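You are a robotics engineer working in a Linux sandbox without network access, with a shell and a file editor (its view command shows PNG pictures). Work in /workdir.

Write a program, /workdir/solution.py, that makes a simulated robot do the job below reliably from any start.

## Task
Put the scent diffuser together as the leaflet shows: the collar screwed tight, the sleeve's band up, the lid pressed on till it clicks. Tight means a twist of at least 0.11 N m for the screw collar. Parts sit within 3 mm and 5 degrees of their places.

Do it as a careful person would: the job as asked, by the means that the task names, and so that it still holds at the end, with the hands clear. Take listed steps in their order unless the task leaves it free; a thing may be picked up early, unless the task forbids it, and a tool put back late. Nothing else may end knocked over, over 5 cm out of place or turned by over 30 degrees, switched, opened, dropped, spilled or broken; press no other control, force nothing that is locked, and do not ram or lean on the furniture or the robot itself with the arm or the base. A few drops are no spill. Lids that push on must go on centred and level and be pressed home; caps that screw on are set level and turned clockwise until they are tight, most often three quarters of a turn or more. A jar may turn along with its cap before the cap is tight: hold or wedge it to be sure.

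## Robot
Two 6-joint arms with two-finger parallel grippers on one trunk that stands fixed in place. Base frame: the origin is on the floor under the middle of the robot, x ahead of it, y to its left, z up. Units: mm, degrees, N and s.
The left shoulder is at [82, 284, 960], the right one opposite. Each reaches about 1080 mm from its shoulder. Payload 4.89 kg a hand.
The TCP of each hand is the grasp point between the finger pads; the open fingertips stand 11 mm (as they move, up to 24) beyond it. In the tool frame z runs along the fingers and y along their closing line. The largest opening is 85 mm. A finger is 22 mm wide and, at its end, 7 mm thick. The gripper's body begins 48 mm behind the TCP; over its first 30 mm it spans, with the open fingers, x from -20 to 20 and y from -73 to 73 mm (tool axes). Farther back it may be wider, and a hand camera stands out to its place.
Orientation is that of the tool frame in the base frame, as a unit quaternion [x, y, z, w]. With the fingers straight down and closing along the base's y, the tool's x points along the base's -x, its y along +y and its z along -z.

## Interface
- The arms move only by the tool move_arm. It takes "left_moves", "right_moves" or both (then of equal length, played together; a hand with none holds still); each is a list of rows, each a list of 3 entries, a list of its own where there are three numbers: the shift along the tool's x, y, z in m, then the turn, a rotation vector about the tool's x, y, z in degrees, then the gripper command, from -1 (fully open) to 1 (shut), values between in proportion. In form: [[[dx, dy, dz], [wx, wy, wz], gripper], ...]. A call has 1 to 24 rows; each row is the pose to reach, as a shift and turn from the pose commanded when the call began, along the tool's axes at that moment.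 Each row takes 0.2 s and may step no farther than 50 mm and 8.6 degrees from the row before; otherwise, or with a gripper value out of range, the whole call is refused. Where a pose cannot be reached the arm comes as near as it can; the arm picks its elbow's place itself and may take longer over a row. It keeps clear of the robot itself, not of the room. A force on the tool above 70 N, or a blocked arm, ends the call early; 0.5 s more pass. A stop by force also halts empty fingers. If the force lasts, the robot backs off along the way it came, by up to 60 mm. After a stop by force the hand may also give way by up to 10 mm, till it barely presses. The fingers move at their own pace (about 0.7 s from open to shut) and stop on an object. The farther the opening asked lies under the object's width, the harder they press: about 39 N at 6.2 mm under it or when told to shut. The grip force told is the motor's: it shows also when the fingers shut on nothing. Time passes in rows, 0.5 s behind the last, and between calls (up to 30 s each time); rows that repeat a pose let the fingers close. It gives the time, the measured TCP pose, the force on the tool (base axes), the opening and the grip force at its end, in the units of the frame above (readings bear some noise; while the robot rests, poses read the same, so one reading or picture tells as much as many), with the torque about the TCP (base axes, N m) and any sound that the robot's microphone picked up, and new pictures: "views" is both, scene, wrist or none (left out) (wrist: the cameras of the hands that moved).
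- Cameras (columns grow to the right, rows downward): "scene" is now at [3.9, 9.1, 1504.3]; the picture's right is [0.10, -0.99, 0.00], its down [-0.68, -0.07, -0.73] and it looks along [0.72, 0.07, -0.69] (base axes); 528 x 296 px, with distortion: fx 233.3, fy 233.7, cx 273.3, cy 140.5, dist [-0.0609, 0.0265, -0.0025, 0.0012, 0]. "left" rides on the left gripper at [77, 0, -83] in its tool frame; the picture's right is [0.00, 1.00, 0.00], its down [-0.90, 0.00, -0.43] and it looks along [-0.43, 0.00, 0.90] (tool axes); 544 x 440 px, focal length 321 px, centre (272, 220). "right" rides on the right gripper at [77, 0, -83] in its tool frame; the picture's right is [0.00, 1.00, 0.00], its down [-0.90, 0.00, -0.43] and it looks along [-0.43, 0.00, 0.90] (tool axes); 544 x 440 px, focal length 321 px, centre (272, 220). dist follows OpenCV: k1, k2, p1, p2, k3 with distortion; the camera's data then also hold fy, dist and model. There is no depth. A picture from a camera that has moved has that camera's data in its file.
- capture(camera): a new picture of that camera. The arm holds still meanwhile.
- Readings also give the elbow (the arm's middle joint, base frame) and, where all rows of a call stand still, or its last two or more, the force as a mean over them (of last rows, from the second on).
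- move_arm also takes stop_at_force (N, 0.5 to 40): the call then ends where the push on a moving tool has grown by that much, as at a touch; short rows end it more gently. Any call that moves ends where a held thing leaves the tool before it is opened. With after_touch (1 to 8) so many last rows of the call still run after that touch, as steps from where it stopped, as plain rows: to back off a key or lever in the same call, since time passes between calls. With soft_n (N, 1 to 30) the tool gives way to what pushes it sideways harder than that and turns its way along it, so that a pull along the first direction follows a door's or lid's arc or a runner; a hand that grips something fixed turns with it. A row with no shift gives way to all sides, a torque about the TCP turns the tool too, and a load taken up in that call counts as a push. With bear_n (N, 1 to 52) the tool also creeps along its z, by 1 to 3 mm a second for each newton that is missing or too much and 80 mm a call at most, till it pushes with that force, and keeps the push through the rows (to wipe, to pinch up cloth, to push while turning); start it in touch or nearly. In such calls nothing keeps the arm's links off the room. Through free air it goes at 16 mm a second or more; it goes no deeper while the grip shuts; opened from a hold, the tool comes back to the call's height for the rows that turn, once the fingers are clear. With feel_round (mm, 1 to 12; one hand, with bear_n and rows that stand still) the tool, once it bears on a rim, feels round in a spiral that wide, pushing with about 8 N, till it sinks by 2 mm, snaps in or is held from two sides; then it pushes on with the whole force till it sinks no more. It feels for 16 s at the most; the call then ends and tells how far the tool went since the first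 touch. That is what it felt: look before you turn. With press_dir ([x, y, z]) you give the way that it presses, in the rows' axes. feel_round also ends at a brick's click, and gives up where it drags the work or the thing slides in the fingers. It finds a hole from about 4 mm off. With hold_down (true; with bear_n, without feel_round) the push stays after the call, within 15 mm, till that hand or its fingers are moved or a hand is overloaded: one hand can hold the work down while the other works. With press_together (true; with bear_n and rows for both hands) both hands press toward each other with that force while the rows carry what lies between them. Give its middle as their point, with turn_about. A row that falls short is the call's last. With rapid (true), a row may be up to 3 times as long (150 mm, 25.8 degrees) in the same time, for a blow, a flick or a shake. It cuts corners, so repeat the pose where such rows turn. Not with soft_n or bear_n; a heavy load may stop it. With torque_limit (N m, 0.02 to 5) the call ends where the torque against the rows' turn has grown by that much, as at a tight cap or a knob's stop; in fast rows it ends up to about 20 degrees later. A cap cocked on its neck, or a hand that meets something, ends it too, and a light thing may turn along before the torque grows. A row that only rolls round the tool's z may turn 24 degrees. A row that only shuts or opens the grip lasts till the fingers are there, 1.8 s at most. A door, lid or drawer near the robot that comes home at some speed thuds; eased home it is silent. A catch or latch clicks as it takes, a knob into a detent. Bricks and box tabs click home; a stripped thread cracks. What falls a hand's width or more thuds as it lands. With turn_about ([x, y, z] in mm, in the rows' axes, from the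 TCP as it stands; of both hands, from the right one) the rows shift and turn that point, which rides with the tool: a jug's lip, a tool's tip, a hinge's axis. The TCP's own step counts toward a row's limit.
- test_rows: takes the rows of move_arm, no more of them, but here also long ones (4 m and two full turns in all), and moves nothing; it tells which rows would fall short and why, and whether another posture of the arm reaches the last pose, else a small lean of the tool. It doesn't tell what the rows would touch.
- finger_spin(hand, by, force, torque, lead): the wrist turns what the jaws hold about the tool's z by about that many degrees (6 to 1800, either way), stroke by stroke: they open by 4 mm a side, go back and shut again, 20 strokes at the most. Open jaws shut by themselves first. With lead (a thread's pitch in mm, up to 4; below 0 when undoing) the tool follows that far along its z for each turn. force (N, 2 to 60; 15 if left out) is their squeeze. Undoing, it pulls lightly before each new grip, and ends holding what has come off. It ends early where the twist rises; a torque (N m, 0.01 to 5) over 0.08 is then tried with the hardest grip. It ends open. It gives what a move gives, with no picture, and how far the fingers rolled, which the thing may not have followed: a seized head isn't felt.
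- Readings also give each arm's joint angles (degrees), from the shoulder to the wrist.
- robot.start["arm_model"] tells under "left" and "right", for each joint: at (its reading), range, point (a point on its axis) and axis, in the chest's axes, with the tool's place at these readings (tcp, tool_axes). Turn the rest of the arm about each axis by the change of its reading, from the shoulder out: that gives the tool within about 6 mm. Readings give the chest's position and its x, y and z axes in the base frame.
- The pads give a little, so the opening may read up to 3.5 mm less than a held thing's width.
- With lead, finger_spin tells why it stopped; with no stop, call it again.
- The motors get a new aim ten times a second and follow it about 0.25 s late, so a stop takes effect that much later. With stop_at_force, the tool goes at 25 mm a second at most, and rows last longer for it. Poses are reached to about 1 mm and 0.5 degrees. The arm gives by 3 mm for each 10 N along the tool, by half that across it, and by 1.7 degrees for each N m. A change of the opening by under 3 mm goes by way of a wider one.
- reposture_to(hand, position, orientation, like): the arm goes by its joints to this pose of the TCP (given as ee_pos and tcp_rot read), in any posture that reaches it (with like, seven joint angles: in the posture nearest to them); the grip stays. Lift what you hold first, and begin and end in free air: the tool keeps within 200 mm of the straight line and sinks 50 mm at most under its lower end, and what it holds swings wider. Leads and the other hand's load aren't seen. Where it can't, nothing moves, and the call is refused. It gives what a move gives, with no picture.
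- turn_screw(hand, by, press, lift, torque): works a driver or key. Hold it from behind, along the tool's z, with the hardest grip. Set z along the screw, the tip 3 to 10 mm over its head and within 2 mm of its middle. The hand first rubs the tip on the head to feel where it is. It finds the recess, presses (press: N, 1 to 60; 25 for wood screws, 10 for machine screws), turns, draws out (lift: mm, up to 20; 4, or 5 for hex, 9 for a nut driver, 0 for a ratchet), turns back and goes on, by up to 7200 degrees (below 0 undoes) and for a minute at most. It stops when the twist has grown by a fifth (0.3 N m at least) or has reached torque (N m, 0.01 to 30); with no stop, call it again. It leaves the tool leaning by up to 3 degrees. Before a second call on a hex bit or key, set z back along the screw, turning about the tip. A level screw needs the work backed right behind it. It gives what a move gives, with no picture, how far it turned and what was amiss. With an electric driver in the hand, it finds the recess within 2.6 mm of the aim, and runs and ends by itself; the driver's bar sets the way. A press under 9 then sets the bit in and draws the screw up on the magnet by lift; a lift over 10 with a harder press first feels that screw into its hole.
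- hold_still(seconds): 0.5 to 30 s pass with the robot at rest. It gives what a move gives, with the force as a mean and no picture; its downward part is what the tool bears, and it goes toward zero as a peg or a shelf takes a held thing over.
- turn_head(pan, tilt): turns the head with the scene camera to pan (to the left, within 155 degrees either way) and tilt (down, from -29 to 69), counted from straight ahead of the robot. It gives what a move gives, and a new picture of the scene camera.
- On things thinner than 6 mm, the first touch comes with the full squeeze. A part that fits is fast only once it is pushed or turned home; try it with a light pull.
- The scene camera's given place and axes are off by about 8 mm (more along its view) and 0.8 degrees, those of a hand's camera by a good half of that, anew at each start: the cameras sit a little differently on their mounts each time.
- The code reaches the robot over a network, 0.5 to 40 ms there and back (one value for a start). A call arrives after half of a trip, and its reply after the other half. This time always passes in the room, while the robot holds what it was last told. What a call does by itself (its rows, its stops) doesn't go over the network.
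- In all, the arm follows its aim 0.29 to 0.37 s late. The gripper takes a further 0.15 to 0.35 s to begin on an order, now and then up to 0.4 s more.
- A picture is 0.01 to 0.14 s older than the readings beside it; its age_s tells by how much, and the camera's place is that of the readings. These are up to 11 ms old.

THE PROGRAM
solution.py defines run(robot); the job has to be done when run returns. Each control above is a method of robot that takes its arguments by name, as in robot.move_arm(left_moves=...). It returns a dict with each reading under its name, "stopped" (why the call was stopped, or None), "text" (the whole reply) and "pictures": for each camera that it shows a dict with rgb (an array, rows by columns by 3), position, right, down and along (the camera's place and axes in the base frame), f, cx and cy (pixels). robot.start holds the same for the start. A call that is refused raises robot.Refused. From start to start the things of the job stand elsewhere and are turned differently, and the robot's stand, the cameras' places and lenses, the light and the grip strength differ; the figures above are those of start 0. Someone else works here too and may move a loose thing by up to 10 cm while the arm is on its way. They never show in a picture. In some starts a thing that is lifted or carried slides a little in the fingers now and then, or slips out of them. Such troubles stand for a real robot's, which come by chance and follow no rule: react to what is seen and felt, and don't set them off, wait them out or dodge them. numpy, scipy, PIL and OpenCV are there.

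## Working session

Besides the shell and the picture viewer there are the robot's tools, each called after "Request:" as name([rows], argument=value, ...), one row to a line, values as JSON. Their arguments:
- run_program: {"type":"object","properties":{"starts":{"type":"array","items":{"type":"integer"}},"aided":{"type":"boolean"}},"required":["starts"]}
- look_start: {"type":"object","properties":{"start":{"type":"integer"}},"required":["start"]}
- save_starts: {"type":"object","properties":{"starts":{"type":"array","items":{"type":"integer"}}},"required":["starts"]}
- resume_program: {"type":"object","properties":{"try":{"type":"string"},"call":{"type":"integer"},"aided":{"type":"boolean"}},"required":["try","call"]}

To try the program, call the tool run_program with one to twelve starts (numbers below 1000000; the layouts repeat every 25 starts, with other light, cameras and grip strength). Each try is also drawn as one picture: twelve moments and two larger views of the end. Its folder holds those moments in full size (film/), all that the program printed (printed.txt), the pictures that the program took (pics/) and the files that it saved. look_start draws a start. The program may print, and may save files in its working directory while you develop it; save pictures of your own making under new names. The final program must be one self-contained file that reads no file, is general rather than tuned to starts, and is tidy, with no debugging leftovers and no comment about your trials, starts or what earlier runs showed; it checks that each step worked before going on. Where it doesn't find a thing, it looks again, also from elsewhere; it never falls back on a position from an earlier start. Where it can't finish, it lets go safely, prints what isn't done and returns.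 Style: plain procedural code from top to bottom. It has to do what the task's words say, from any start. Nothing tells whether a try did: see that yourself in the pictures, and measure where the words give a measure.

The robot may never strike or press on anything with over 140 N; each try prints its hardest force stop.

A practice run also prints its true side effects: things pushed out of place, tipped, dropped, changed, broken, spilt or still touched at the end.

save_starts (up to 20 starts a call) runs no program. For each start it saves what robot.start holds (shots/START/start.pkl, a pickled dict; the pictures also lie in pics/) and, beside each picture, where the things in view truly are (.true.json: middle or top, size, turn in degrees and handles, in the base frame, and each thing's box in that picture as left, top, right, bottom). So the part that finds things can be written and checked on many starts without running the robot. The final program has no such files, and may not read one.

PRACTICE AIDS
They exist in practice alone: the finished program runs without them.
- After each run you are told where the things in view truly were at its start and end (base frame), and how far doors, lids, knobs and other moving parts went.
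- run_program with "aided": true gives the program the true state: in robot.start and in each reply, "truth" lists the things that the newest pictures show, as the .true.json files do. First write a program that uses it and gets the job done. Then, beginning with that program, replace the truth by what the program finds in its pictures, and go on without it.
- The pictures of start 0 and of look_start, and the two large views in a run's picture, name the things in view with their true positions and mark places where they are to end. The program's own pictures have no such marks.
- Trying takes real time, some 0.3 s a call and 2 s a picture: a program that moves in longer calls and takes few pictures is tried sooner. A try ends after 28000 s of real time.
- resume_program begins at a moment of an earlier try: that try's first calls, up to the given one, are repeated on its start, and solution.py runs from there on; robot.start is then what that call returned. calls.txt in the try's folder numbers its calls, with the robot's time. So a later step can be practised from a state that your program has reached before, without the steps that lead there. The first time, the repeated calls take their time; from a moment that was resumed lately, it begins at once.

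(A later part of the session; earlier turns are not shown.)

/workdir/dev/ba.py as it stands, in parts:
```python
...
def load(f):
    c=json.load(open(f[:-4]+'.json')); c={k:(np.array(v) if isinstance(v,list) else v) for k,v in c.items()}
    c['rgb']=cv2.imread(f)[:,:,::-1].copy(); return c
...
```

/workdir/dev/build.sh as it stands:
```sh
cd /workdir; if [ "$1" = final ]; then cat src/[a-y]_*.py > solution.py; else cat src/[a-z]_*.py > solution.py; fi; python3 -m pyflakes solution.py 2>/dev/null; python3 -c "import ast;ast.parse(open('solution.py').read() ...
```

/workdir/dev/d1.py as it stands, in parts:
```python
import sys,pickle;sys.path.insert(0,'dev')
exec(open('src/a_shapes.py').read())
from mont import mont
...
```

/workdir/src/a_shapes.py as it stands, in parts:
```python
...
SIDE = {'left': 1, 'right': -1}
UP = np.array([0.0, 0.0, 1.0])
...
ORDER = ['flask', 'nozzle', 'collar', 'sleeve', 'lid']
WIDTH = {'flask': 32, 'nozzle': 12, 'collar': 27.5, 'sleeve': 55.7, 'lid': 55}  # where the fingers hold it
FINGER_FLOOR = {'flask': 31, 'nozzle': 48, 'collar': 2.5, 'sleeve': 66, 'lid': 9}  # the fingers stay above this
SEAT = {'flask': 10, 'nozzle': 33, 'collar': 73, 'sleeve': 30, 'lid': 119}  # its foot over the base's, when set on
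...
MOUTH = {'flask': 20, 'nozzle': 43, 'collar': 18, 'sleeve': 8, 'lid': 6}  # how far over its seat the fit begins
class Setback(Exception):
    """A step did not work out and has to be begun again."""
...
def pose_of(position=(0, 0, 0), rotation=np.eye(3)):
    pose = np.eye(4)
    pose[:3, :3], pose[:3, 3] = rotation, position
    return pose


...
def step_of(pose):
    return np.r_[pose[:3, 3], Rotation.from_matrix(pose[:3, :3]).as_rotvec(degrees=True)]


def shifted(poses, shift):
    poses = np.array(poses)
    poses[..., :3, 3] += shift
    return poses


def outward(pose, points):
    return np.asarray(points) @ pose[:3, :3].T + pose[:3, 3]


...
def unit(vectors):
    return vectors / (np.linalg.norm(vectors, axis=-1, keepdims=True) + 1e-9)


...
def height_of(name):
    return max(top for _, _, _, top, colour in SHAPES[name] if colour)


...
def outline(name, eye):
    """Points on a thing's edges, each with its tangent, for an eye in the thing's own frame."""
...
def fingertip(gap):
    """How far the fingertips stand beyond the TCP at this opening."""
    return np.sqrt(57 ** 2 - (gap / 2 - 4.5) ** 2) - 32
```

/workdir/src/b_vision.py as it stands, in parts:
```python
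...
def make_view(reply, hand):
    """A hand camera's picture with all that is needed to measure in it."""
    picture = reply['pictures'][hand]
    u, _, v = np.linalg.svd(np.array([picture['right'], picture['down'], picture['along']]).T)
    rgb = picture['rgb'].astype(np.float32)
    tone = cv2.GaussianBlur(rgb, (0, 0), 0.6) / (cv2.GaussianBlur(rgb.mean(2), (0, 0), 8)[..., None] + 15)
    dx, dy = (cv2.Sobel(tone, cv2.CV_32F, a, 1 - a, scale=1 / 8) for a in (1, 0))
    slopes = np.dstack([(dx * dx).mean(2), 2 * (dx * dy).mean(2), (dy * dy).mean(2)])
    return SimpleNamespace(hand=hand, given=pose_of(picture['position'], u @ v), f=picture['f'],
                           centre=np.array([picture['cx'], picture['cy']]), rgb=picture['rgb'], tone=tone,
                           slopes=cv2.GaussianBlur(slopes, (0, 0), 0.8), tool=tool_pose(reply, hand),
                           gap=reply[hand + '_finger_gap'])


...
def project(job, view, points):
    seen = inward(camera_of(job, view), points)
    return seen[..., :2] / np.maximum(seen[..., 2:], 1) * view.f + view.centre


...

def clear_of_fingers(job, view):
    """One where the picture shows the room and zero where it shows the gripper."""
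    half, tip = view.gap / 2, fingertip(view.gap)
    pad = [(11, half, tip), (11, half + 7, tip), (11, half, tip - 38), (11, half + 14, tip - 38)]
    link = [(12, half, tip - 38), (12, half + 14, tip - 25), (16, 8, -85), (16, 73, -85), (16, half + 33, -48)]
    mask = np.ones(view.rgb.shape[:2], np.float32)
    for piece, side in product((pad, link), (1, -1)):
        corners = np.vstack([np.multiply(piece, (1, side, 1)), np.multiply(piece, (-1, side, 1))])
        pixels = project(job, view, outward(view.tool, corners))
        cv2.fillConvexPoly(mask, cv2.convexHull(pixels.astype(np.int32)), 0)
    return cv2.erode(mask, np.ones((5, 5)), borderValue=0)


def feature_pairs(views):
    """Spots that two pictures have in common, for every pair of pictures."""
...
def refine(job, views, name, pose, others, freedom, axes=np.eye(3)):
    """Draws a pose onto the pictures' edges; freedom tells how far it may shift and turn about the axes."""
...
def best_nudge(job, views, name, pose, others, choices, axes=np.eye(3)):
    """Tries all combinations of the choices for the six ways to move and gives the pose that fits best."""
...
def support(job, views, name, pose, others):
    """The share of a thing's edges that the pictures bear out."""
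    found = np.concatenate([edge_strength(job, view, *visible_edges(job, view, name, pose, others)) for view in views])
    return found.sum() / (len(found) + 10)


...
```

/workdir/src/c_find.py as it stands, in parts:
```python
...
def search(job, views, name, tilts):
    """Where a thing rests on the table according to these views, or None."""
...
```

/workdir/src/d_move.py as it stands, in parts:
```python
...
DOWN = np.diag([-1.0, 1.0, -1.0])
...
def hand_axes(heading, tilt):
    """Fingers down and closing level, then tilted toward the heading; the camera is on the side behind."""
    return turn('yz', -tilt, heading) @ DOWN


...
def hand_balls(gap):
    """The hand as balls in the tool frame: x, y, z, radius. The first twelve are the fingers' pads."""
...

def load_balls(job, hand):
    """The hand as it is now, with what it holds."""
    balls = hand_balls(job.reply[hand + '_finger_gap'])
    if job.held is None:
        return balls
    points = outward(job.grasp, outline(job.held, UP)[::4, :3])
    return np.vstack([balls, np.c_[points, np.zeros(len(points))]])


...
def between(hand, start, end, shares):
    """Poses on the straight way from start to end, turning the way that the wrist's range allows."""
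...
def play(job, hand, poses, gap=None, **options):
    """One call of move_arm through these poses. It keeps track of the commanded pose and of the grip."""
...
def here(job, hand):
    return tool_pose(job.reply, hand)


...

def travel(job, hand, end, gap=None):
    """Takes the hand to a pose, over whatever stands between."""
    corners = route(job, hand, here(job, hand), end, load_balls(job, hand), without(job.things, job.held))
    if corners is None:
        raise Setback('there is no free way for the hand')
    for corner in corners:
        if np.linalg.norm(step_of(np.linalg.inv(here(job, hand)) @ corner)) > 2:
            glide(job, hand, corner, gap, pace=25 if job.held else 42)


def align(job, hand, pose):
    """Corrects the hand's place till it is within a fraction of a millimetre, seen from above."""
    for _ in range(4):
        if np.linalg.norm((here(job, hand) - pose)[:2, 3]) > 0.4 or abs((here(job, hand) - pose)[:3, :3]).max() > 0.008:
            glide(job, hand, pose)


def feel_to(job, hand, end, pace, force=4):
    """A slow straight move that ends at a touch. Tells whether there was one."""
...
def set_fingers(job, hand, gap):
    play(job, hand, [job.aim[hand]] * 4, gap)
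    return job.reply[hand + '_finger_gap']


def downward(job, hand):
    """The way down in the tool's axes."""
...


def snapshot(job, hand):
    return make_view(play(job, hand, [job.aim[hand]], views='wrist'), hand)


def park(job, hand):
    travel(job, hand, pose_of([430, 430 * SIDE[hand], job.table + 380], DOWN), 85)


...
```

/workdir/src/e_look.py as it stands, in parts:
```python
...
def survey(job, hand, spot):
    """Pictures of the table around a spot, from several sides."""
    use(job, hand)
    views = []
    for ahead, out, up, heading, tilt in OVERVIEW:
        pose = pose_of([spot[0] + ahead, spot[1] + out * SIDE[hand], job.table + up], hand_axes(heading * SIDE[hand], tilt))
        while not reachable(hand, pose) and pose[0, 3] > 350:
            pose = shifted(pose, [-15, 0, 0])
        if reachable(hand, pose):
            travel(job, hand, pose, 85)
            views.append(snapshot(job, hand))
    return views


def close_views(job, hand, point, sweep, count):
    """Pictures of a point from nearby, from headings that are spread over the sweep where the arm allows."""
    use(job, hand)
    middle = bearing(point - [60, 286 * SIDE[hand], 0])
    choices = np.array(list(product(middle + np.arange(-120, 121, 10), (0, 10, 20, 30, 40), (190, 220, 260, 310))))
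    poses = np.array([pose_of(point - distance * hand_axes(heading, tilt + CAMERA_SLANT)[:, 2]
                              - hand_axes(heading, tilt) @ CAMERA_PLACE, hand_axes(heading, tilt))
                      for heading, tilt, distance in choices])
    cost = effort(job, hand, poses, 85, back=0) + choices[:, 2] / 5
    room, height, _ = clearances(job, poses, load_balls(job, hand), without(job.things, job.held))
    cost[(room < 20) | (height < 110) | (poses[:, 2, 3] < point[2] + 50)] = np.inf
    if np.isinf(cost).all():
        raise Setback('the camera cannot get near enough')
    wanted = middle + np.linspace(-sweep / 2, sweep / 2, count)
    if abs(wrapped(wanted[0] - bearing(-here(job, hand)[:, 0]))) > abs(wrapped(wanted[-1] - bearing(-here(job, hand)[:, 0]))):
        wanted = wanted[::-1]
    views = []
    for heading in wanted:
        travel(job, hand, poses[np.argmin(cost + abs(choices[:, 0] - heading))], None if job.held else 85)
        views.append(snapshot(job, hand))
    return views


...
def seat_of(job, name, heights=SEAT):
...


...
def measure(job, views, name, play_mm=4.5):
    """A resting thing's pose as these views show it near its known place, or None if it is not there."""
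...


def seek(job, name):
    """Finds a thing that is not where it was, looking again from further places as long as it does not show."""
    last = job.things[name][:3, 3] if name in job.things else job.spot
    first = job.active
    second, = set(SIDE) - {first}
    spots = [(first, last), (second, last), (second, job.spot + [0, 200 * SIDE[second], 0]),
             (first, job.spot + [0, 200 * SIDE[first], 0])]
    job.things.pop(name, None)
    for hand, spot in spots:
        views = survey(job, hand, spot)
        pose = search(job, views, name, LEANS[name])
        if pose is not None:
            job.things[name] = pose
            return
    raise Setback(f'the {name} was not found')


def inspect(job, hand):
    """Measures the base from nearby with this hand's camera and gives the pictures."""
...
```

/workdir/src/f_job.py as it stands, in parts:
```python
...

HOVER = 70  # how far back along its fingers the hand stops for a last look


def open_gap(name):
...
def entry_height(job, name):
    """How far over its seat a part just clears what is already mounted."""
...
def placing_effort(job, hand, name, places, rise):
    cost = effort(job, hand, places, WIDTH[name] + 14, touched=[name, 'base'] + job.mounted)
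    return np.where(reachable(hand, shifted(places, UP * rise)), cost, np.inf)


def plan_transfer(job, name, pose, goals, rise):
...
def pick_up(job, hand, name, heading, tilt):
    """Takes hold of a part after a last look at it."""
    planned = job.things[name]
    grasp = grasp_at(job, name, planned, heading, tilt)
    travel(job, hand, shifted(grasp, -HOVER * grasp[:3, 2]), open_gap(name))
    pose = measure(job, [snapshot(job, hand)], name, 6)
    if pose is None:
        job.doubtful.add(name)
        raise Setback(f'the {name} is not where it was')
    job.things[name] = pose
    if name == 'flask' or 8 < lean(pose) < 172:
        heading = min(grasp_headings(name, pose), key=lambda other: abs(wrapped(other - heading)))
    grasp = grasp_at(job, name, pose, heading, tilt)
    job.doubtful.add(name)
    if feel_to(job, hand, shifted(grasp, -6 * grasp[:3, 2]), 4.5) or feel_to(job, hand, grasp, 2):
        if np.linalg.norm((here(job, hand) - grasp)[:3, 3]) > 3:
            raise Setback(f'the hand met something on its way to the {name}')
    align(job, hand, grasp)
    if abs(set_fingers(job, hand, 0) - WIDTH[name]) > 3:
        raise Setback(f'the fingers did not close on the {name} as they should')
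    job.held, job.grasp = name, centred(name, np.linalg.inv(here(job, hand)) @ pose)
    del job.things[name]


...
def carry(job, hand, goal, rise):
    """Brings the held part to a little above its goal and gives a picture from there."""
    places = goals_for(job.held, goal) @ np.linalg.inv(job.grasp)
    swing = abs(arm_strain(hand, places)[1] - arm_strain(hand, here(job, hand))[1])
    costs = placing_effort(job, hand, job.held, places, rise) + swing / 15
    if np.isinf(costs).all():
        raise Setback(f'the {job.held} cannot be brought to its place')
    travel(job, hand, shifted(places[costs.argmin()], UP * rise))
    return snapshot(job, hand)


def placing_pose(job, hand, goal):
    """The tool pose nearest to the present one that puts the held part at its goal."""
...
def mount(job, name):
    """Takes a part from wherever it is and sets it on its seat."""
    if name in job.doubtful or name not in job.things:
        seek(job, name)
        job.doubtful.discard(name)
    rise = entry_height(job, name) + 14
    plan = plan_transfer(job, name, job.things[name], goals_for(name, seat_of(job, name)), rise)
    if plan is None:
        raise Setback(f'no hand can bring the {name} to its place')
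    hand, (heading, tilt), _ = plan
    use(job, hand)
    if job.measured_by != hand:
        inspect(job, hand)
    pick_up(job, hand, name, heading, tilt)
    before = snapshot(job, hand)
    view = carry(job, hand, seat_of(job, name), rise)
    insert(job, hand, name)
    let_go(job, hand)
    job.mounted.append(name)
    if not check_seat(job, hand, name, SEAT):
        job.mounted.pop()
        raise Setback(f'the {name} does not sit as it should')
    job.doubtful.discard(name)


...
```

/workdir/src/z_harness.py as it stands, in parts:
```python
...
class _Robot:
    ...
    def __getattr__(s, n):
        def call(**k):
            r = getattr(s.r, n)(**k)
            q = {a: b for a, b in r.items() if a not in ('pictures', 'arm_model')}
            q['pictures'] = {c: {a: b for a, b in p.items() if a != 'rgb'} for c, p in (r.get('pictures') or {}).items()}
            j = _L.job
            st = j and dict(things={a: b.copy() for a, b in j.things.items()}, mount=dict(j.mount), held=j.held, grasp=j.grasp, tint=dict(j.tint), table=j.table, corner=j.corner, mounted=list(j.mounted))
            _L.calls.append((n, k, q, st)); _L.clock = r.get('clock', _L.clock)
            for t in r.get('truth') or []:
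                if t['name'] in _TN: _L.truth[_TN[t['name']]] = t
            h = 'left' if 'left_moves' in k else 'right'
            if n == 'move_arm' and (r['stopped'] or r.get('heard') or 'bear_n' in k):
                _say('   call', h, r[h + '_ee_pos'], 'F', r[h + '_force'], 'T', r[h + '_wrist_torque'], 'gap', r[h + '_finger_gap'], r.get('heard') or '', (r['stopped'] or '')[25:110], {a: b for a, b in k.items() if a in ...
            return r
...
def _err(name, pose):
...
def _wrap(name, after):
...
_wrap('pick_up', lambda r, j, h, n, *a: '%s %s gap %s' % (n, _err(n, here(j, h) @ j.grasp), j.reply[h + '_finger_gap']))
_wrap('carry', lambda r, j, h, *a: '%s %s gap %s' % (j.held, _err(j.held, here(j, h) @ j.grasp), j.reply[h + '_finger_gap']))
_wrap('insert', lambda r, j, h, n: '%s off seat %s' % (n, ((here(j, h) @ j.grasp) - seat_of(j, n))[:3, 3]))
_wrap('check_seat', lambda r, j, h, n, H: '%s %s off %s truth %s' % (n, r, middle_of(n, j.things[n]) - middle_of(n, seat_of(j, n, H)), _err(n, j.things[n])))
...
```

View /workdir/dev/m.png

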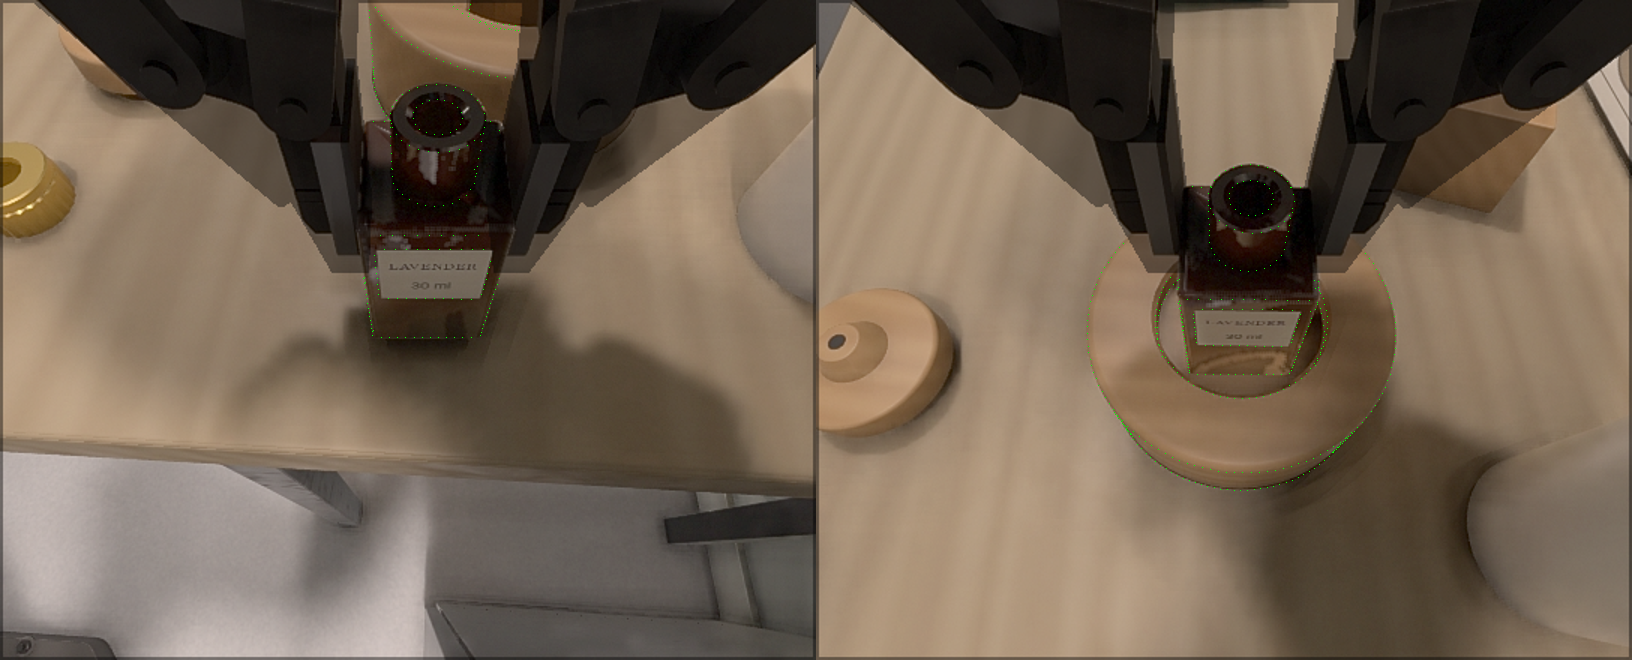

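```bash
cd /workdir; cat > dev/ed.py <<'E'
def sub(f,a,b,n=1):
    p='/workdir/src/'+f;s=open(p).read();assert s.count(a)>=1,(f,a);assert n==0 or s.count(a)==n,(f,a,s.count(a));open(p,'w').write(s.replace(a,b))
def fn(f,name,new):
    import re
    p='/workdir/src/'+f;s=open(p).read();a=s.index('def '+name+'(');m=re.search(r'\n\n\n(?=\S)',s[a:]);b=a+m.start() if m else len(s.rstrip('\n'))
    new=new.strip('\n')
    open(p,'w').write(s[:a]+new+s[b:] if new else s[:a].rstrip('\n')+s[b:])
E
python3 - <<'E'
import sys;sys.path.insert(0,'/workdir/dev')
from ed import *
sub('b_vision.py',"gap=reply[hand + '_finger_gap'])","gap=reply[hand + '_finger_gap'], load=None)")
fn('b_vision.py','clear_of_fingers','''
def clear_of_fingers(job, view):
    """One where the picture shows the room and zero where it shows the gripper or its load."""
    half, tip = view.gap / 2, fingertip(view.gap)
    pad = [(11, half, tip), (11, half + 7, tip), (11, half, tip - 38), (11, half + 14, tip - 38)]
    link = [(12, half, tip - 38), (12, half + 16, tip - 34), (16, 14, -85), (16, 73, -85), (16, half + 33, -52)]
    hulls = [np.vstack([np.multiply(piece, (1, side, 1)), np.multiply(piece, (-1, side, 1))])
             for piece, side in product((pad, link), (1, -1))]
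    mask = np.ones(view.rgb.shape[:2], np.float32)
    for corners in hulls + ([] if view.load is None else [view.load]):
        pixels = project(job, view, outward(view.tool, corners))
        cv2.fillConvexPoly(mask, cv2.convexHull(pixels.astype(np.int32)), 0)
    return cv2.erode(mask, np.ones((5, 5)), borderValue=0)
''')
fn('d_move.py','load_balls','''
def load_points(job):
    """The outline of what is held, in the tool frame."""
    return outward(job.grasp, outline(job.held, UP)[::3, :3]) if job.held else None


def load_balls(job, hand):
    """The hand as it is now, with what it holds and some room for that to slide."""
    balls = hand_balls(job.reply[hand + '_finger_gap'])
    return np.vstack([balls, np.insert(load_points(job), 3, 10, axis=1)]) if job.held else balls
''')
fn('d_move.py','snapshot','''
def snapshot(job, hand):
    view = make_view(play(job, hand, [job.aim[hand]], views='wrist'), hand)
    view.load = load_points(job)
    return view
''')
sub('d_move.py',"[job.aim[hand]] * 4, gap)","[job.aim[hand]] * 2, gap)")
sub('d_move.py','''def travel(job, hand, end, gap=None):
    """Takes the hand to a pose, over whatever stands between."""
''','''def travel(job, hand, end, gap=85):
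    """Takes the hand to a pose, over whatever stands between. An empty hand opens to the gap on the way."""
    gap = 0 if job.held else gap
''')
sub('d_move.py',"job.table + 380], DOWN), 85)","job.table + 380], DOWN))")
sub('e_look.py',"travel(job, hand, pose, 85)","travel(job, hand, pose)")
sub('e_look.py',", None if job.held else 85)",")")
sub('e_look.py',"""        pose = pose_of([spot[0] + ahead, spot[1] + out * SIDE[hand], job.table + up], hand_axes(heading * SIDE[hand], tilt))
""","""        across = np.clip(spot[1] + out * SIDE[hand], -320, 320)
        pose = pose_of([spot[0] + ahead, across, job.table + up], hand_axes(heading * SIDE[hand], tilt))
""")
sub('e_look.py',"""    for hand, spot in spots:
""","""    for hand, spot in spots:
        hand = first if job.held else hand
""")
fn('f_job.py','in_hand','''
def follow_slide(job, view):
    """Measures how the part now sits in the fingers. Tells whether it has slid."""
    name, axes, bare = job.held, view.tool[:3, :3], [SimpleNamespace(**{**vars(view), 'load': None})]
    old = view.tool @ job.grasp
    wide, near = np.arange(-21, 21.1, 1.5), np.arange(-2, 2.1, 0.7)
    new = best_nudge(job, bare, name, old, {}, [wide[4:-4], [0], wide + 9, [0], np.arange(-24, 25, 4), [0]], axes)
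    new = best_nudge(job, bare, name, new, {}, [near, [0], near, [0], 2 * near, [0]], axes)
    new = refine(job, bare, name, new, {}, [3, 0.1, 3, 0, 2, 0], axes)
    change = step_of(np.linalg.inv(old) @ new)
    slid = np.linalg.norm(change) > 1.5 and support(job, bare, name, new, {}) > support(job, bare, name, old, {}) + 0.08
    if slid:
        job.grasp = centred(np.linalg.inv(view.tool) @ new)
        view.load = load_points(job)
    return slid


def follow_base(job, hand, view):
    """Checks that the base still is where it was measured. Tells whether it had to be measured anew."""
    old = job.things['base']
    pose = measure(job, [view], 'base', 3)
    if pose is not None and np.linalg.norm((pose - old)[:2, 3]) < 1.2:
        return False
    inspect(job, hand)
    return True
''')
fn('f_job.py','centred','''
def centred(grasp):
    """A part's pose in the tool frame once the fingers have squared it up between them."""
    y, z = np.array([0.0, 1.0, 0.0]), unit(grasp[:3, 2] * [1, 0, 1])
    return pose_of(grasp[:3, 3] * [1, 0, 1], np.c_[np.cross(y, z), y, z])
''')
sub('f_job.py',"centred(name, np.linalg","centred(np.linalg")
sub('f_job.py','''above its goal and gives a picture from there."""''','''above its goal."""''')
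sub('f_job.py','''UP * rise))
    return snapshot(job, hand)
''','''UP * rise))
''')
fn('f_job.py','insert','''
def target_of(job, name):
    """Where a part is to be set. The nozzle and the collar follow the flask's neck."""
    seat = seat_of(job, name)
    if name in ('nozzle', 'collar'):
        seat[:2, 3] = outward(job.things['flask'], UP * height_of('flask'))[:2]
    return seat


def lower(job, hand, name):
    """One go at lowering the held part into its seat from above it. Tells whether it got there."""
    view = snapshot(job, hand)
    if follow_slide(job, view) | follow_base(job, hand, view):
        return False
    place = placing_pose(job, hand, target_of(job, name))
    align(job, hand, shifted(place, UP * (here(job, hand) - place)[2, 3]))
    mouth = shifted(place, UP * (MOUTH[name] + 4))
    touched = feel_to(job, hand, mouth, 3.5)
    if follow_slide(job, snapshot(job, hand)):
        return False
    if not touched:
        align(job, hand, mouth)
        if MOUTH[name] < 25 or not feel_to(job, hand, shifted(place, UP * 8), 2.5):
            feel_to(job, hand, shifted(place, UP * -5), 1.3)
    if (here(job, hand) - place)[2, 3] > 2.5 and not follow_slide(job, snapshot(job, hand)):
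        play(job, hand, [job.aim[hand]] * 3, bear_n=8, feel_round=3, press_dir=downward(job, hand))
    return abs((here(job, hand) @ job.grasp - seat_of(job, name))[2, 3]) < 2.5


def insert(job, hand, name):
    """Carries the held part to its seat and sets it in, beginning again from above where that fails."""
    for _ in range(6):
        carry(job, hand, target_of(job, name), entry_height(job, name) + RISE)
        if lower(job, hand, name):
            return
    raise Setback(f'the {name} does not go in')
''')
sub('f_job.py',"""    before = snapshot(job, hand)
    view = carry(job, hand, seat_of(job, name), rise)
""","")
sub('f_job.py',"entry_height(job, name) + 14","entry_height(job, name) + RISE")
sub('f_job.py',"for a last look\n","for a last look\nRISE = 24  # how high over what is mounted a part is brought in\n")
sub('f_job.py',"'sleeve': 66","'sleeve': 55",0) if 0 else None
sub('a_shapes.py',"'sleeve': 66","'sleeve': 52")
sub('z_harness.py',"_wrap('insert'","""def _slide(r, j, v):
    b = [SimpleNamespace(**{**vars(v), 'load': None})]
    return '%s %s %s %.2f' % (j.held, r, _err(j.held, v.tool @ j.grasp), support(j, b, j.held, v.tool @ j.grasp, {}))
_wrap('follow_slide', _slide)
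_wrap('insert'""")
sub('z_harness.py',"""_wrap('carry', lambda r, j, h, *a: '%s %s gap %s' % (j.held, _err(j.held, here(j, h) @ j.grasp), j.reply[h + '_finger_gap']))
""","")
sub('z_harness.py',"(r['stopped'] or '')[25:110]","(r['stopped'] or '').split('): ')[-1][:32]")
E
sh dev/build.sh
```

```text
1245 solution.py
```

Request:
run_program(starts=[2,0,6], aided=true)

```text
start 2: the program ran to its end; ended at 781 s after 469 calls; force stops 0; side effects: none; picture: runs/014_start2/film.png
truly, at the start (base frame, mm): diffuser base middle [784.0, -31.0, 759.0], turned -48.0 degrees; square flask middle [692.0, -83.0, 773.0], turned 138.0 degrees; mist nozzle middle [930.0, -39.0, 782.0], turned 113.0 degrees; diffuser sleeve middle [805.0, -156.0, 787.0], turned 44.0 degrees; screw collar middle [617.0, 30.0, 747.0], turned 49.0 degrees; diffuser lid middle [686.0, 68.0, 754.0], turned -57.0 degrees; face cloth middle [619.0, -424.0, 853.0], its own corners [[622.0, -246.0, 853.0], [447.0, -414.0, 854.0], [616.0, -593.0, 853.0], [790.0, -424.0, 854.0]], 100% lying open; small spray bottle trigger middle [825.0, -541.0, 1030.0], turned to -0.0 degrees (shut 0.0, open 20.0); small spray bottle middle [803.0, -563.0, 962.0], turned -135.0 degrees; drying block middle [930.0, -39.0, 765.0], turned -157.0 degrees; leaflet middle [1046.0, -183.0, 873.0], turned -135.0 degrees
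truly, at the end (base frame, mm): diffuser base middle [785.0, -30.0, 759.0], turned -53.0 degrees; square flask middle [785.0, -30.0, 783.0], turned 126.0 degrees; mist nozzle middle [785.0, -30.0, 808.0], turned 99.0 degrees; diffuser sleeve middle [805.0, -156.0, 787.0], turned 44.0 degrees; screw collar middle [785.0, -30.0, 814.0], turned 23.0 degrees; diffuser lid middle [686.0, 68.0, 754.0], turned -57.0 degrees; face cloth middle [619.0, -424.0, 853.0], its own corners [[622.0, -246.0, 853.0], [447.0, -414.0, 854.0], [616.0, -593.0, 853.0], [790.0, -424.0, 854.0]], 100% lying open; small spray bottle trigger middle [825.0, -541.0, 1030.0], turned to -0.0 degrees (shut 0.0, open 20.0); small spray bottle middle [803.0, -563.0, 962.0], turned -135.0 degrees
truly, parts that move: small spray bottle trigger turns from 0 (shut) to 20 (open) degrees: -0 at the start, -0 to -0 on the way, -0 at the end
221 Setback: the collar does not get tight
344 Setback: the collar does not get tight
465 Setback: the collar does not get tight
467 Not done: tighten, sleeve, lid, press

start 0: the program ran to its end; ended at 808 s after 493 calls; force stops 0; side effects: none; picture: runs/014_start0/film.png
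truly, at the start (base frame, mm): diffuser base middle [885.0, 2.0, 759.0], turned 48.0 degrees; square flask middle [773.0, 101.0, 773.0], turned 160.0 degrees; diffuser sleeve middle [826.0, -103.0, 787.0], turned -132.0 degrees; screw collar middle [770.0, 181.0, 747.0], turned 95.0 degrees; diffuser lid middle [710.0, -5.0, 754.0], turned -131.0 degrees; face cloth middle [655.0, -389.0, 853.0], its own corners [[657.0, -210.0, 853.0], [482.0, -379.0, 854.0], [651.0, -557.0, 853.0], [826.0, -389.0, 854.0]], 100% lying open; small spray bottle trigger middle [860.0, -506.0, 1030.0], turned to -0.0 degrees (shut 0.0, open 20.0); small spray bottle middle [839.0, -528.0, 962.0], turned -135.0 degrees
truly, at the end (base frame, mm): diffuser base middle [882.0, 3.0, 759.0], turned 50.0 degrees; square flask middle [882.0, 3.0, 783.0], turned 138.0 degrees; mist nozzle middle [882.0, 2.0, 808.0], turned 148.0 degrees; diffuser sleeve middle [826.0, -103.0, 787.0], turned -132.0 degrees; screw collar middle [882.0, 3.0, 814.0], turned -8.0 degrees; diffuser lid middle [710.0, -5.0, 754.0], turned -131.0 degrees; face cloth middle [655.0, -389.0, 853.0], its own corners [[657.0, -210.0, 853.0], [482.0, -379.0, 854.0], [651.0, -557.0, 853.0], [826.0, -389.0, 854.0]], 100% lying open; small spray bottle trigger middle [860.0, -506.0, 1030.0], turned to -0.0 degrees (shut 0.0, open 20.0)
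truly, parts that move: small spray bottle trigger turns from 0 (shut) to 20 (open) degrees: -0 at the start, -0 to -0 on the way, -0 at the end
297 Setback: the collar does not get tight
487 Setback: the collar does not get tight
489 Setback: there is no free way for the hand
491 Not done: tighten, sleeve, lid, press

start 6: the program ran to its end; ended at 816 s after 475 calls; force stops 0; side effects: none; picture: runs/014_start6/film.png
truly, at the start (base frame, mm): diffuser base middle [858.0, 110.0, 759.0], turned 20.0 degrees; square flask middle [728.0, 186.0, 773.0], turned -85.0 degrees; mist nozzle middle [975.0, 29.0, 782.0], turned 169.0 degrees; diffuser sleeve middle [877.0, -72.0, 787.0], turned -149.0 degrees; screw collar middle [738.0, -57.0, 747.0], turned 51.0 degrees; diffuser lid middle [660.0, 49.0, 754.0], turned -63.0 degrees; face cloth middle [655.0, -389.0, 853.0], its own corners [[657.0, -210.0, 853.0], [482.0, -379.0, 854.0], [651.0, -557.0, 853.0], [826.0, -389.0, 854.0]], 100% lying open; folded teal t-shirt middle [1010.0, 266.0, 771.0], turned -134.0 degrees; folded teal t-shirt middle [1011.0, 269.0, 750.0], turned -136.0 degrees
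truly, at the end (base frame, mm): diffuser base middle [858.0, 111.0, 759.0], turned 7.0 degrees; square flask middle [858.0, 111.0, 783.0], turned -85.0 degrees; mist nozzle middle [858.0, 110.0, 808.0], turned 161.0 degrees; diffuser sleeve middle [877.0, -72.0, 787.0], turned -149.0 degrees; screw collar middle [858.0, 111.0, 814.0], turned 102.0 degrees; diffuser lid middle [660.0, 49.0, 754.0], turned -63.0 degrees; face cloth middle [655.0, -389.0, 853.0], its own corners [[657.0, -210.0, 853.0], [482.0, -379.0, 854.0], [651.0, -557.0, 853.0], [826.0, -389.0, 854.0]], 100% lying open; small spray bottle trigger middle [860.0, -506.0, 1030.0], turned to -0.0 degrees (shut 0.0, open 20.0)
truly, parts that move: small spray bottle trigger turns from 0 (shut) to 20 (open) degrees: -0 at the start, -0 to -0 on the way, -0 at the end
237 Setback: the collar does not get tight
352 Setback: the collar does not get tight
471 Setback: the collar does not get tight
473 Not done: tighten, sleeve, lid, press
```

```bash
cd /workdir && ls && ls runs | tail -20 && wc -l src/*.py && cat runs/014_start2/log.txt | cut -c1-220 | tail -120
```

```text
dev
pics
runs
shots
solution.py
src
start0
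002_start1
004_start1
005_start12
006_start12
007_start12
008_start12
009_start12
010_start12
011_start0
011_start14
011_start18
011_start23
012_start4
013_start2
014_start0
014_start2
014_start6
  170 src/a_shapes.py
  201 src/b_vision.py
  151 src/c_find.py
  195 src/d_move.py
  127 src/e_look.py
  337 src/f_job.py
   64 src/z_harness.py
 1245 total
 43   107 plan_transfer flask ('right', array([48.,  0.])) 
 49   124 measure base [ 0.8  0.3 -0.8] lean 0.0/0 yaw -0.4 0.83 
 51   128 measure flask [ 1.5  0.5 -0.7] lean 0.0/0 yaw 0.2 0.85 
 58   138 pick_up flask [ 0.5  0.4 -0.7] lean 0.1/0 yaw 0.2 gap 31.9 
 61   144 follow_slide flask False [ 0.8  0.7 -0.7] lean 0.1/0 yaw -0.3 0.73 
 61   144 measure base [ 0.6  0.2 -0.6] lean 0.0/0 yaw 1.7 0.79 
 67   152 follow_slide flask False [ 0.6  0.6 -0.7] lean 0.1/0 yaw -0.6 0.67 
 72   162    call right [785.4, -30.6, 805.0] F [-0.5, 0.6, 0.8] T [0.02, 0.05, 0.02] gap 31.9  the force on the tool changed by 
 72   162 insert flask off seat [ 0.44 -0.07  0.04] 
 78   173 measure base [ 0.8  0.2 -1.2] lean 0.0/0 yaw -0.7 0.79 
 78   173 check_seat flask True off [ 0.54 -0.51  0.76] truth [ 1.3  0.7 -0.2] lean 0.3/0 yaw -0.8 
 78   173 plan_transfer nozzle ('right', array([15., 15.])) 
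 80   177 measure nozzle [1.1 0.2 0.4] lean 0.0/0 0.78 
 83   184 pick_up nozzle [1.  0.3 0.4] lean 0.3/0 gap 11.8 
 86   190 follow_slide nozzle False [1.1 0.2 0.6] lean 0.4/0 0.68 
 86   190 measure base [ 0.6  0.2 -0.2] lean 0.0/0 yaw 0.5 0.76 
 90   195 follow_slide nozzle False [ 0.6  0.6 -0.2] lean 0.3/0 0.64 
 92   202    call right [780.5, -32.3, 848.4] F [0.3, -0.9, 0.4] T [0.0, 0.04, 0.03] gap 11.8  the force on the tool changed by 
 92   202 insert nozzle off seat [ 0.08 -0.91  1.41] 
 98   214 measure base [ 0.6  0.1 -1.7] lean 0.0/0 yaw -0.5 0.81 
 98   214 check_seat nozzle True off [ 0.12 -0.91  1.01] truth [ 0.7  0.2 -0.5] lean 0.6/0 
 98   214 plan_transfer collar ('right', array([30.,  0.])) 
100   219 measure collar [ 1.7  0.9 -0.8] lean 0.0/0 0.85 
103   226 pick_up collar [ 1.6  1.  -0.8] lean 0.0/0 gap 28.0 
106   233 follow_slide collar True [ 0.3 -0.3  0.9] lean 2.7/0 0.69 
106   233 measure base [ 0.5  0.1 -0.6] lean 0.0/0 yaw -1.1 0.82 
108   236 follow_slide collar False [ 0.5 -0.4  1. ] lean 0.3/3 0.70 
108   236 measure base [ 0.4  0.2 -0.4] lean 0.0/0 yaw 0.2 0.83 
114   244 follow_slide collar False [0.6 0.6 1.1] lean 0.4/2 0.67 
115   248    call right [787.0, -30.1, 840.4] F [-0.2, 0.6, 0.6] T [0.0, -0.07, 0.02] gap 28.0  the force on the tool changed by 
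116   249 follow_slide collar True [ 7.9  3.5 -1.2] lean 27.7/1 0.68 
116   249 insert collar off seat [11.36  5.01  1.61] 
122   261 measure base [ 0.9  0.2 -1.5] lean 0.0/0 yaw 0.7 0.80 
122   261 check_seat collar True off [-0.03 -0.21  0.88] truth [0.9 0.  0.1] lean 0.9/0 
122   261 plan_strokes ('right', 0, np.int64(110), np.int64(180)) 
130   282    call right [784.0, -30.5, 838.5] F [-1.8, -1.3, 8.2] T [-0.08, 0.09, 0.05] gap 28.2   {'bear_n': 8}
139   302    call right [784.8, -31.0, 837.1] F [-1.9, -1.3, 9.6] T [-0.01, 0.1, 0.04] gap 28.0   {'bear_n': 8}
144   318    call right [784.7, -31.3, 836.2] F [-1.0, -1.0, 9.4] T [-0.08, 0.14, 0.03] gap 28.1   {'bear_n': 8}
153   338    call right [784.7, -31.3, 835.3] F [-0.1, -0.4, 6.6] T [-0.15, 0.09, 0.04] gap 28.3   {'bear_n': 8}
161   358    call right [785.2, -30.9, 834.8] F [-0.7, -0.4, 7.5] T [-0.01, 0.09, 0.04] gap 27.8   {'bear_n': 8}
170   378    call right [785.4, -31.0, 834.2] F [-1.2, -1.8, 8.0] T [-0.05, 0.11, 0.03] gap 28.0   {'bear_n': 8}
179   397    call right [785.3, -30.6, 834.2] F [-1.5, -0.7, 1.5] T [-0.02, 0.04, -0.18] gap 27.9  the torque grew by the amount as {'bear_n': 8}
180   398    call right [785.3, -30.2, 834.1] F [0.0, -1.6, 0.7] T [-0.03, -0.02, -0.01] gap 27.9  the torque grew by the amount as {'bear_n': 8}
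185   403 twist -0.004 
193   416    call right [784.4, -31.1, 834.2] F [1.1, 1.1, -0.3] T [0.04, -0.05, -0.18] gap 27.6  the torque grew by the amount as {'bear_n': 8}
194   418    call right [784.7, -31.0, 834.1] F [-0.5, 0.0, 1.0] T [-0.02, 0.02, -0.03] gap 27.6  the torque grew by the amount as {'bear_n': 8}
199   423 twist -0.008 
203   429    call right [784.7, -31.2, 832.9] F [-0.2, 0.4, -0.5] T [0.0, 0.0, -0.16] gap 27.5  the torque grew by the amount as {'bear_n': 8}
204   431    call right [784.7, -30.8, 832.8] F [-0.2, -1.1, 0.6] T [0.02, -0.05, -0.03] gap 27.5  the torque grew by the amount as {'bear_n': 8}
209   436 twist -0.004 
213   442    call right [784.7, -31.0, 831.9] F [0.3, -0.2, 0.8] T [0.06, -0.06, -0.21] gap 27.8  the torque grew by the amount as {'bear_n': 8}
214   444    call right [784.9, -30.7, 831.8] F [0.5, 0.1, 1.0] T [0.0, -0.04, -0.03] gap 27.8  the torque grew by the amount as {'bear_n': 8}
219   450 twist 0.014 
221   453 PRINT Setback: the collar does not get tight
223   457 plan_strokes ('right', 0, np.int64(110), np.int64(180)) 
231   468    call right [784.7, -30.9, 837.6] F [0.1, 0.9, 0.9] T [0.09, -0.02, -0.18] gap 27.7  the torque grew by the amount as {'bear_n': 8}
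232   471    call right [784.8, -30.7, 837.5] F [-0.1, 0.3, 0.1] T [0.02, -0.04, 0.0] gap 27.7  the torque grew by the amount as {'bear_n': 8}
237   476 twist 0.004 
242   483    call right [784.8, -30.7, 837.3] F [-1.3, 0.2, 1.4] T [0.0, 0.05, -0.16] gap 28.1  the torque grew by the amount as {'bear_n': 8}
243   484    call right [784.8, -30.4, 837.2] F [-0.5, -0.4, 1.5] T [-0.03, -0.01, -0.05] gap 28.1  the torque grew by the amount as {'bear_n': 8}
248   489 twist 0.022 
252   495    call right [784.8, -31.3, 835.8] F [-0.6, -0.2, 0.5] T [0.08, -0.03, -0.11] gap 27.5  the torque grew by the amount as {'bear_n': 8}
253   497    call right [784.8, -31.0, 835.8] F [0.3, -0.8, 2.3] T [0.01, -0.01, -0.03] gap 27.5  the torque grew by the amount as {'bear_n': 8}
258   502 twist -0.010 
264   510    call right [784.8, -31.0, 834.6] F [0.6, -0.2, 0.0] T [0.01, -0.07, -0.19] gap 27.9  the torque grew by the amount as {'bear_n': 8}
265   512    call right [784.9, -30.7, 834.6] F [-0.2, 0.0, 1.5] T [0.0, -0.03, 0.01] gap 27.9  the torque grew by the amount as {'bear_n': 8}
270   517 twist -0.016 
277   527    call right [784.6, -30.7, 833.7] F [1.1, 0.4, 0.0] T [-0.02, -0.02, -0.17] gap 27.5  the torque grew by the amount as {'bear_n': 8}
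278   530    call right [785.0, -30.7, 833.7] F [-0.9, -0.4, 1.1] T [0.02, 0.0, 0.0] gap 27.5  the torque grew by the amount as {'bear_n': 8}
283   534 twist -0.014 
291   545    call right [785.0, -31.4, 832.9] F [0.8, 0.3, 0.7] T [0.03, -0.05, -0.18] gap 27.5  the torque grew by the amount as {'bear_n': 8}
292   548    call right [785.2, -31.1, 832.9] F [1.0, 0.2, 1.5] T [-0.03, -0.03, 0.0] gap 27.5  the torque grew by the amount as {'bear_n': 8}
297   553 twist -0.004 
302   560    call right [784.8, -31.1, 832.5] F [0.7, 0.0, 0.3] T [0.01, -0.01, -0.16] gap 27.4  the torque grew by the amount as {'bear_n': 8}
303   562    call right [784.9, -30.8, 832.5] F [-1.3, -0.1, 1.2] T [-0.02, 0.06, 0.0] gap 27.4  the torque grew by the amount as {'bear_n': 8}
308   567 twist -0.008 
312   573    call right [784.5, -30.7, 831.3] F [-0.7, 0.7, 1.4] T [0.06, -0.06, -0.16] gap 27.7  the torque grew by the amount as {'bear_n': 8}
313   574    call right [785.0, -30.7, 831.2] F [-0.5, -0.9, 1.3] T [0.02, 0.02, 0.02] gap 27.7  the torque grew by the amount as {'bear_n': 8}
318   579 twist -0.006 
326   590    call right [784.5, -29.9, 830.8] F [0.6, 0.7, 0.3] T [-0.03, 0.0, -0.13] gap 27.5  the torque grew by the amount as {'bear_n': 8}
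327   592    call right [784.8, -29.7, 830.7] F [-0.2, -0.1, 1.8] T [-0.04, -0.01, -0.03] gap 27.5  the torque grew by the amount as {'bear_n': 8}
332   597 twist -0.008 
336   602    call right [784.9, -31.1, 829.8] F [0.7, -0.4, 0.3] T [-0.01, -0.11, -0.14] gap 27.7  the torque grew by the amount as {'bear_n': 8}
337   604    call right [784.9, -30.3, 829.9] F [0.2, 0.5, 0.7] T [-0.01, -0.01, 0.02] gap 27.7  the torque grew by the amount as {'bear_n': 8}
342   609 twist -0.010 
344   613 PRINT Setback: the collar does not get tight
346   616 plan_strokes ('right', 0, np.int64(110), np.int64(180)) 
350   624    call right [784.9, -31.4, 840.1] F [-0.3, -1.3, 1.6] T [-0.01, 0.01, -0.18] gap 27.1  the torque grew by the amount as {'bear_n': 8}
351   626    call right [784.9, -31.0, 840.0] F [0.4, -1.0, 1.1] T [-0.02, -0.02, -0.02] gap 27.1  the torque grew by the amount as {'bear_n': 8}
356   631 twist 0.000 
360   637    call right [784.8, -31.5, 840.0] F [0.2, -0.5, 0.0] T [0.05, -0.08, -0.22] gap 27.1  the torque grew by the amount as {'bear_n': 8}
361   639    call right [784.8, -31.2, 840.0] F [0.1, 0.5, 2.3] T [0.02, -0.05, -0.02] gap 27.1  the torque grew by the amount as {'bear_n': 8}
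366   644 twist -0.004 
373   653    call right [784.9, -31.0, 840.5] F [0.6, -0.8, 1.4] T [0.02, 0.01, -0.22] gap 27.1  the torque grew by the amount as {'bear_n': 8}
374   656    call right [784.9, -30.7, 840.5] F [0.5, -0.5, 0.6] T [0.01, 0.01, -0.02] gap 27.1  the torque grew by the amount as {'bear_n': 8}
379   661 twist -0.016 
386   670    call right [784.8, -31.0, 840.2] F [-0.1, -0.9, 1.7] T [0.04, -0.02, -0.21] gap 27.5  the torque grew by the amount as {'bear_n': 8}
387   672    call right [784.8, -30.7, 840.2] F [0.1, -0.2, 0.5] T [-0.04, -0.03, -0.02] gap 27.5  the torque grew by the amount as {'bear_n': 8}
392   678 twist 0.002 
396   683    call right [785.0, -30.8, 840.6] F [-0.3, 1.6, 0.9] T [0.05, -0.03, -0.17] gap 27.7  the torque grew by the amount as {'bear_n': 8}
397   685    call right [785.0, -30.5, 840.6] F [-0.2, -0.3, 0.3] T [0.01, 0.02, -0.07] gap 27.7  the torque grew by the amount as {'bear_n': 8}
402   690 twist -0.004 
410   700    call right [784.4, -31.4, 840.8] F [0.6, 0.9, 2.3] T [0.04, 0.04, -0.23] gap 27.6  the torque grew by the amount as {'bear_n': 8}
411   703    call right [784.3, -31.3, 840.8] F [-0.1, 0.1, 1.3] T [0.05, 0.01, -0.05] gap 27.6  the torque grew by the amount as {'bear_n': 8}
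416   708 twist -0.018 
421   715    call right [784.8, -31.2, 840.8] F [0.6, 0.8, -0.4] T [0.0, -0.1, 0.0] gap 27.5  the torque grew by the amount as {'bear_n': 8}
422   717    call right [784.8, -31.0, 840.8] F [0.7, 0.1, 2.1] T [0.02, -0.01, -0.01] gap 27.5  the torque grew by the amount as {'bear_n': 8}
427   722 twist -0.010 
435   732    call right [784.5, -31.2, 841.1] F [0.1, 1.0, 1.4] T [0.01, 0.04, -0.19] gap 27.4  the torque grew by the amount as {'bear_n': 8}
436   734    call right [784.7, -31.1, 841.1] F [0.0, -0.3, 1.5] T [0.02, -0.02, -0.04] gap 27.4  the torque grew by the amount as {'bear_n': 8}
441   740 twist 0.000 
447   748    call right [784.8, -30.9, 841.2] F [1.1, -0.3, -0.4] T [0.02, 0.01, -0.15] gap 27.1  the torque grew by the amount as {'bear_n': 8}
448   750    call right [784.9, -30.5, 841.1] F [-0.6, -0.5, 1.2] T [0.02, -0.01, 0.03] gap 27.1  the torque grew by the amount as {'bear_n': 8}
453   755 twist 0.004 
457   761    call right [785.0, -31.4, 841.0] F [0.1, 0.2, 0.3] T [0.02, 0.02, -0.22] gap 27.2  the torque grew by the amount as {'bear_n': 8}
458   763    call right [785.0, -31.1, 841.0] F [0.2, -0.2, 1.4] T [0.02, 0.01, 0.01] gap 27.2  the torque grew by the amount as {'bear_n': 8}
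463   768 twist 0.004 
465   772 PRINT Setback: the collar does not get tight
467   776 PRINT Not done: tighten, sleeve, lid, press
469   781 END cpu 28
```

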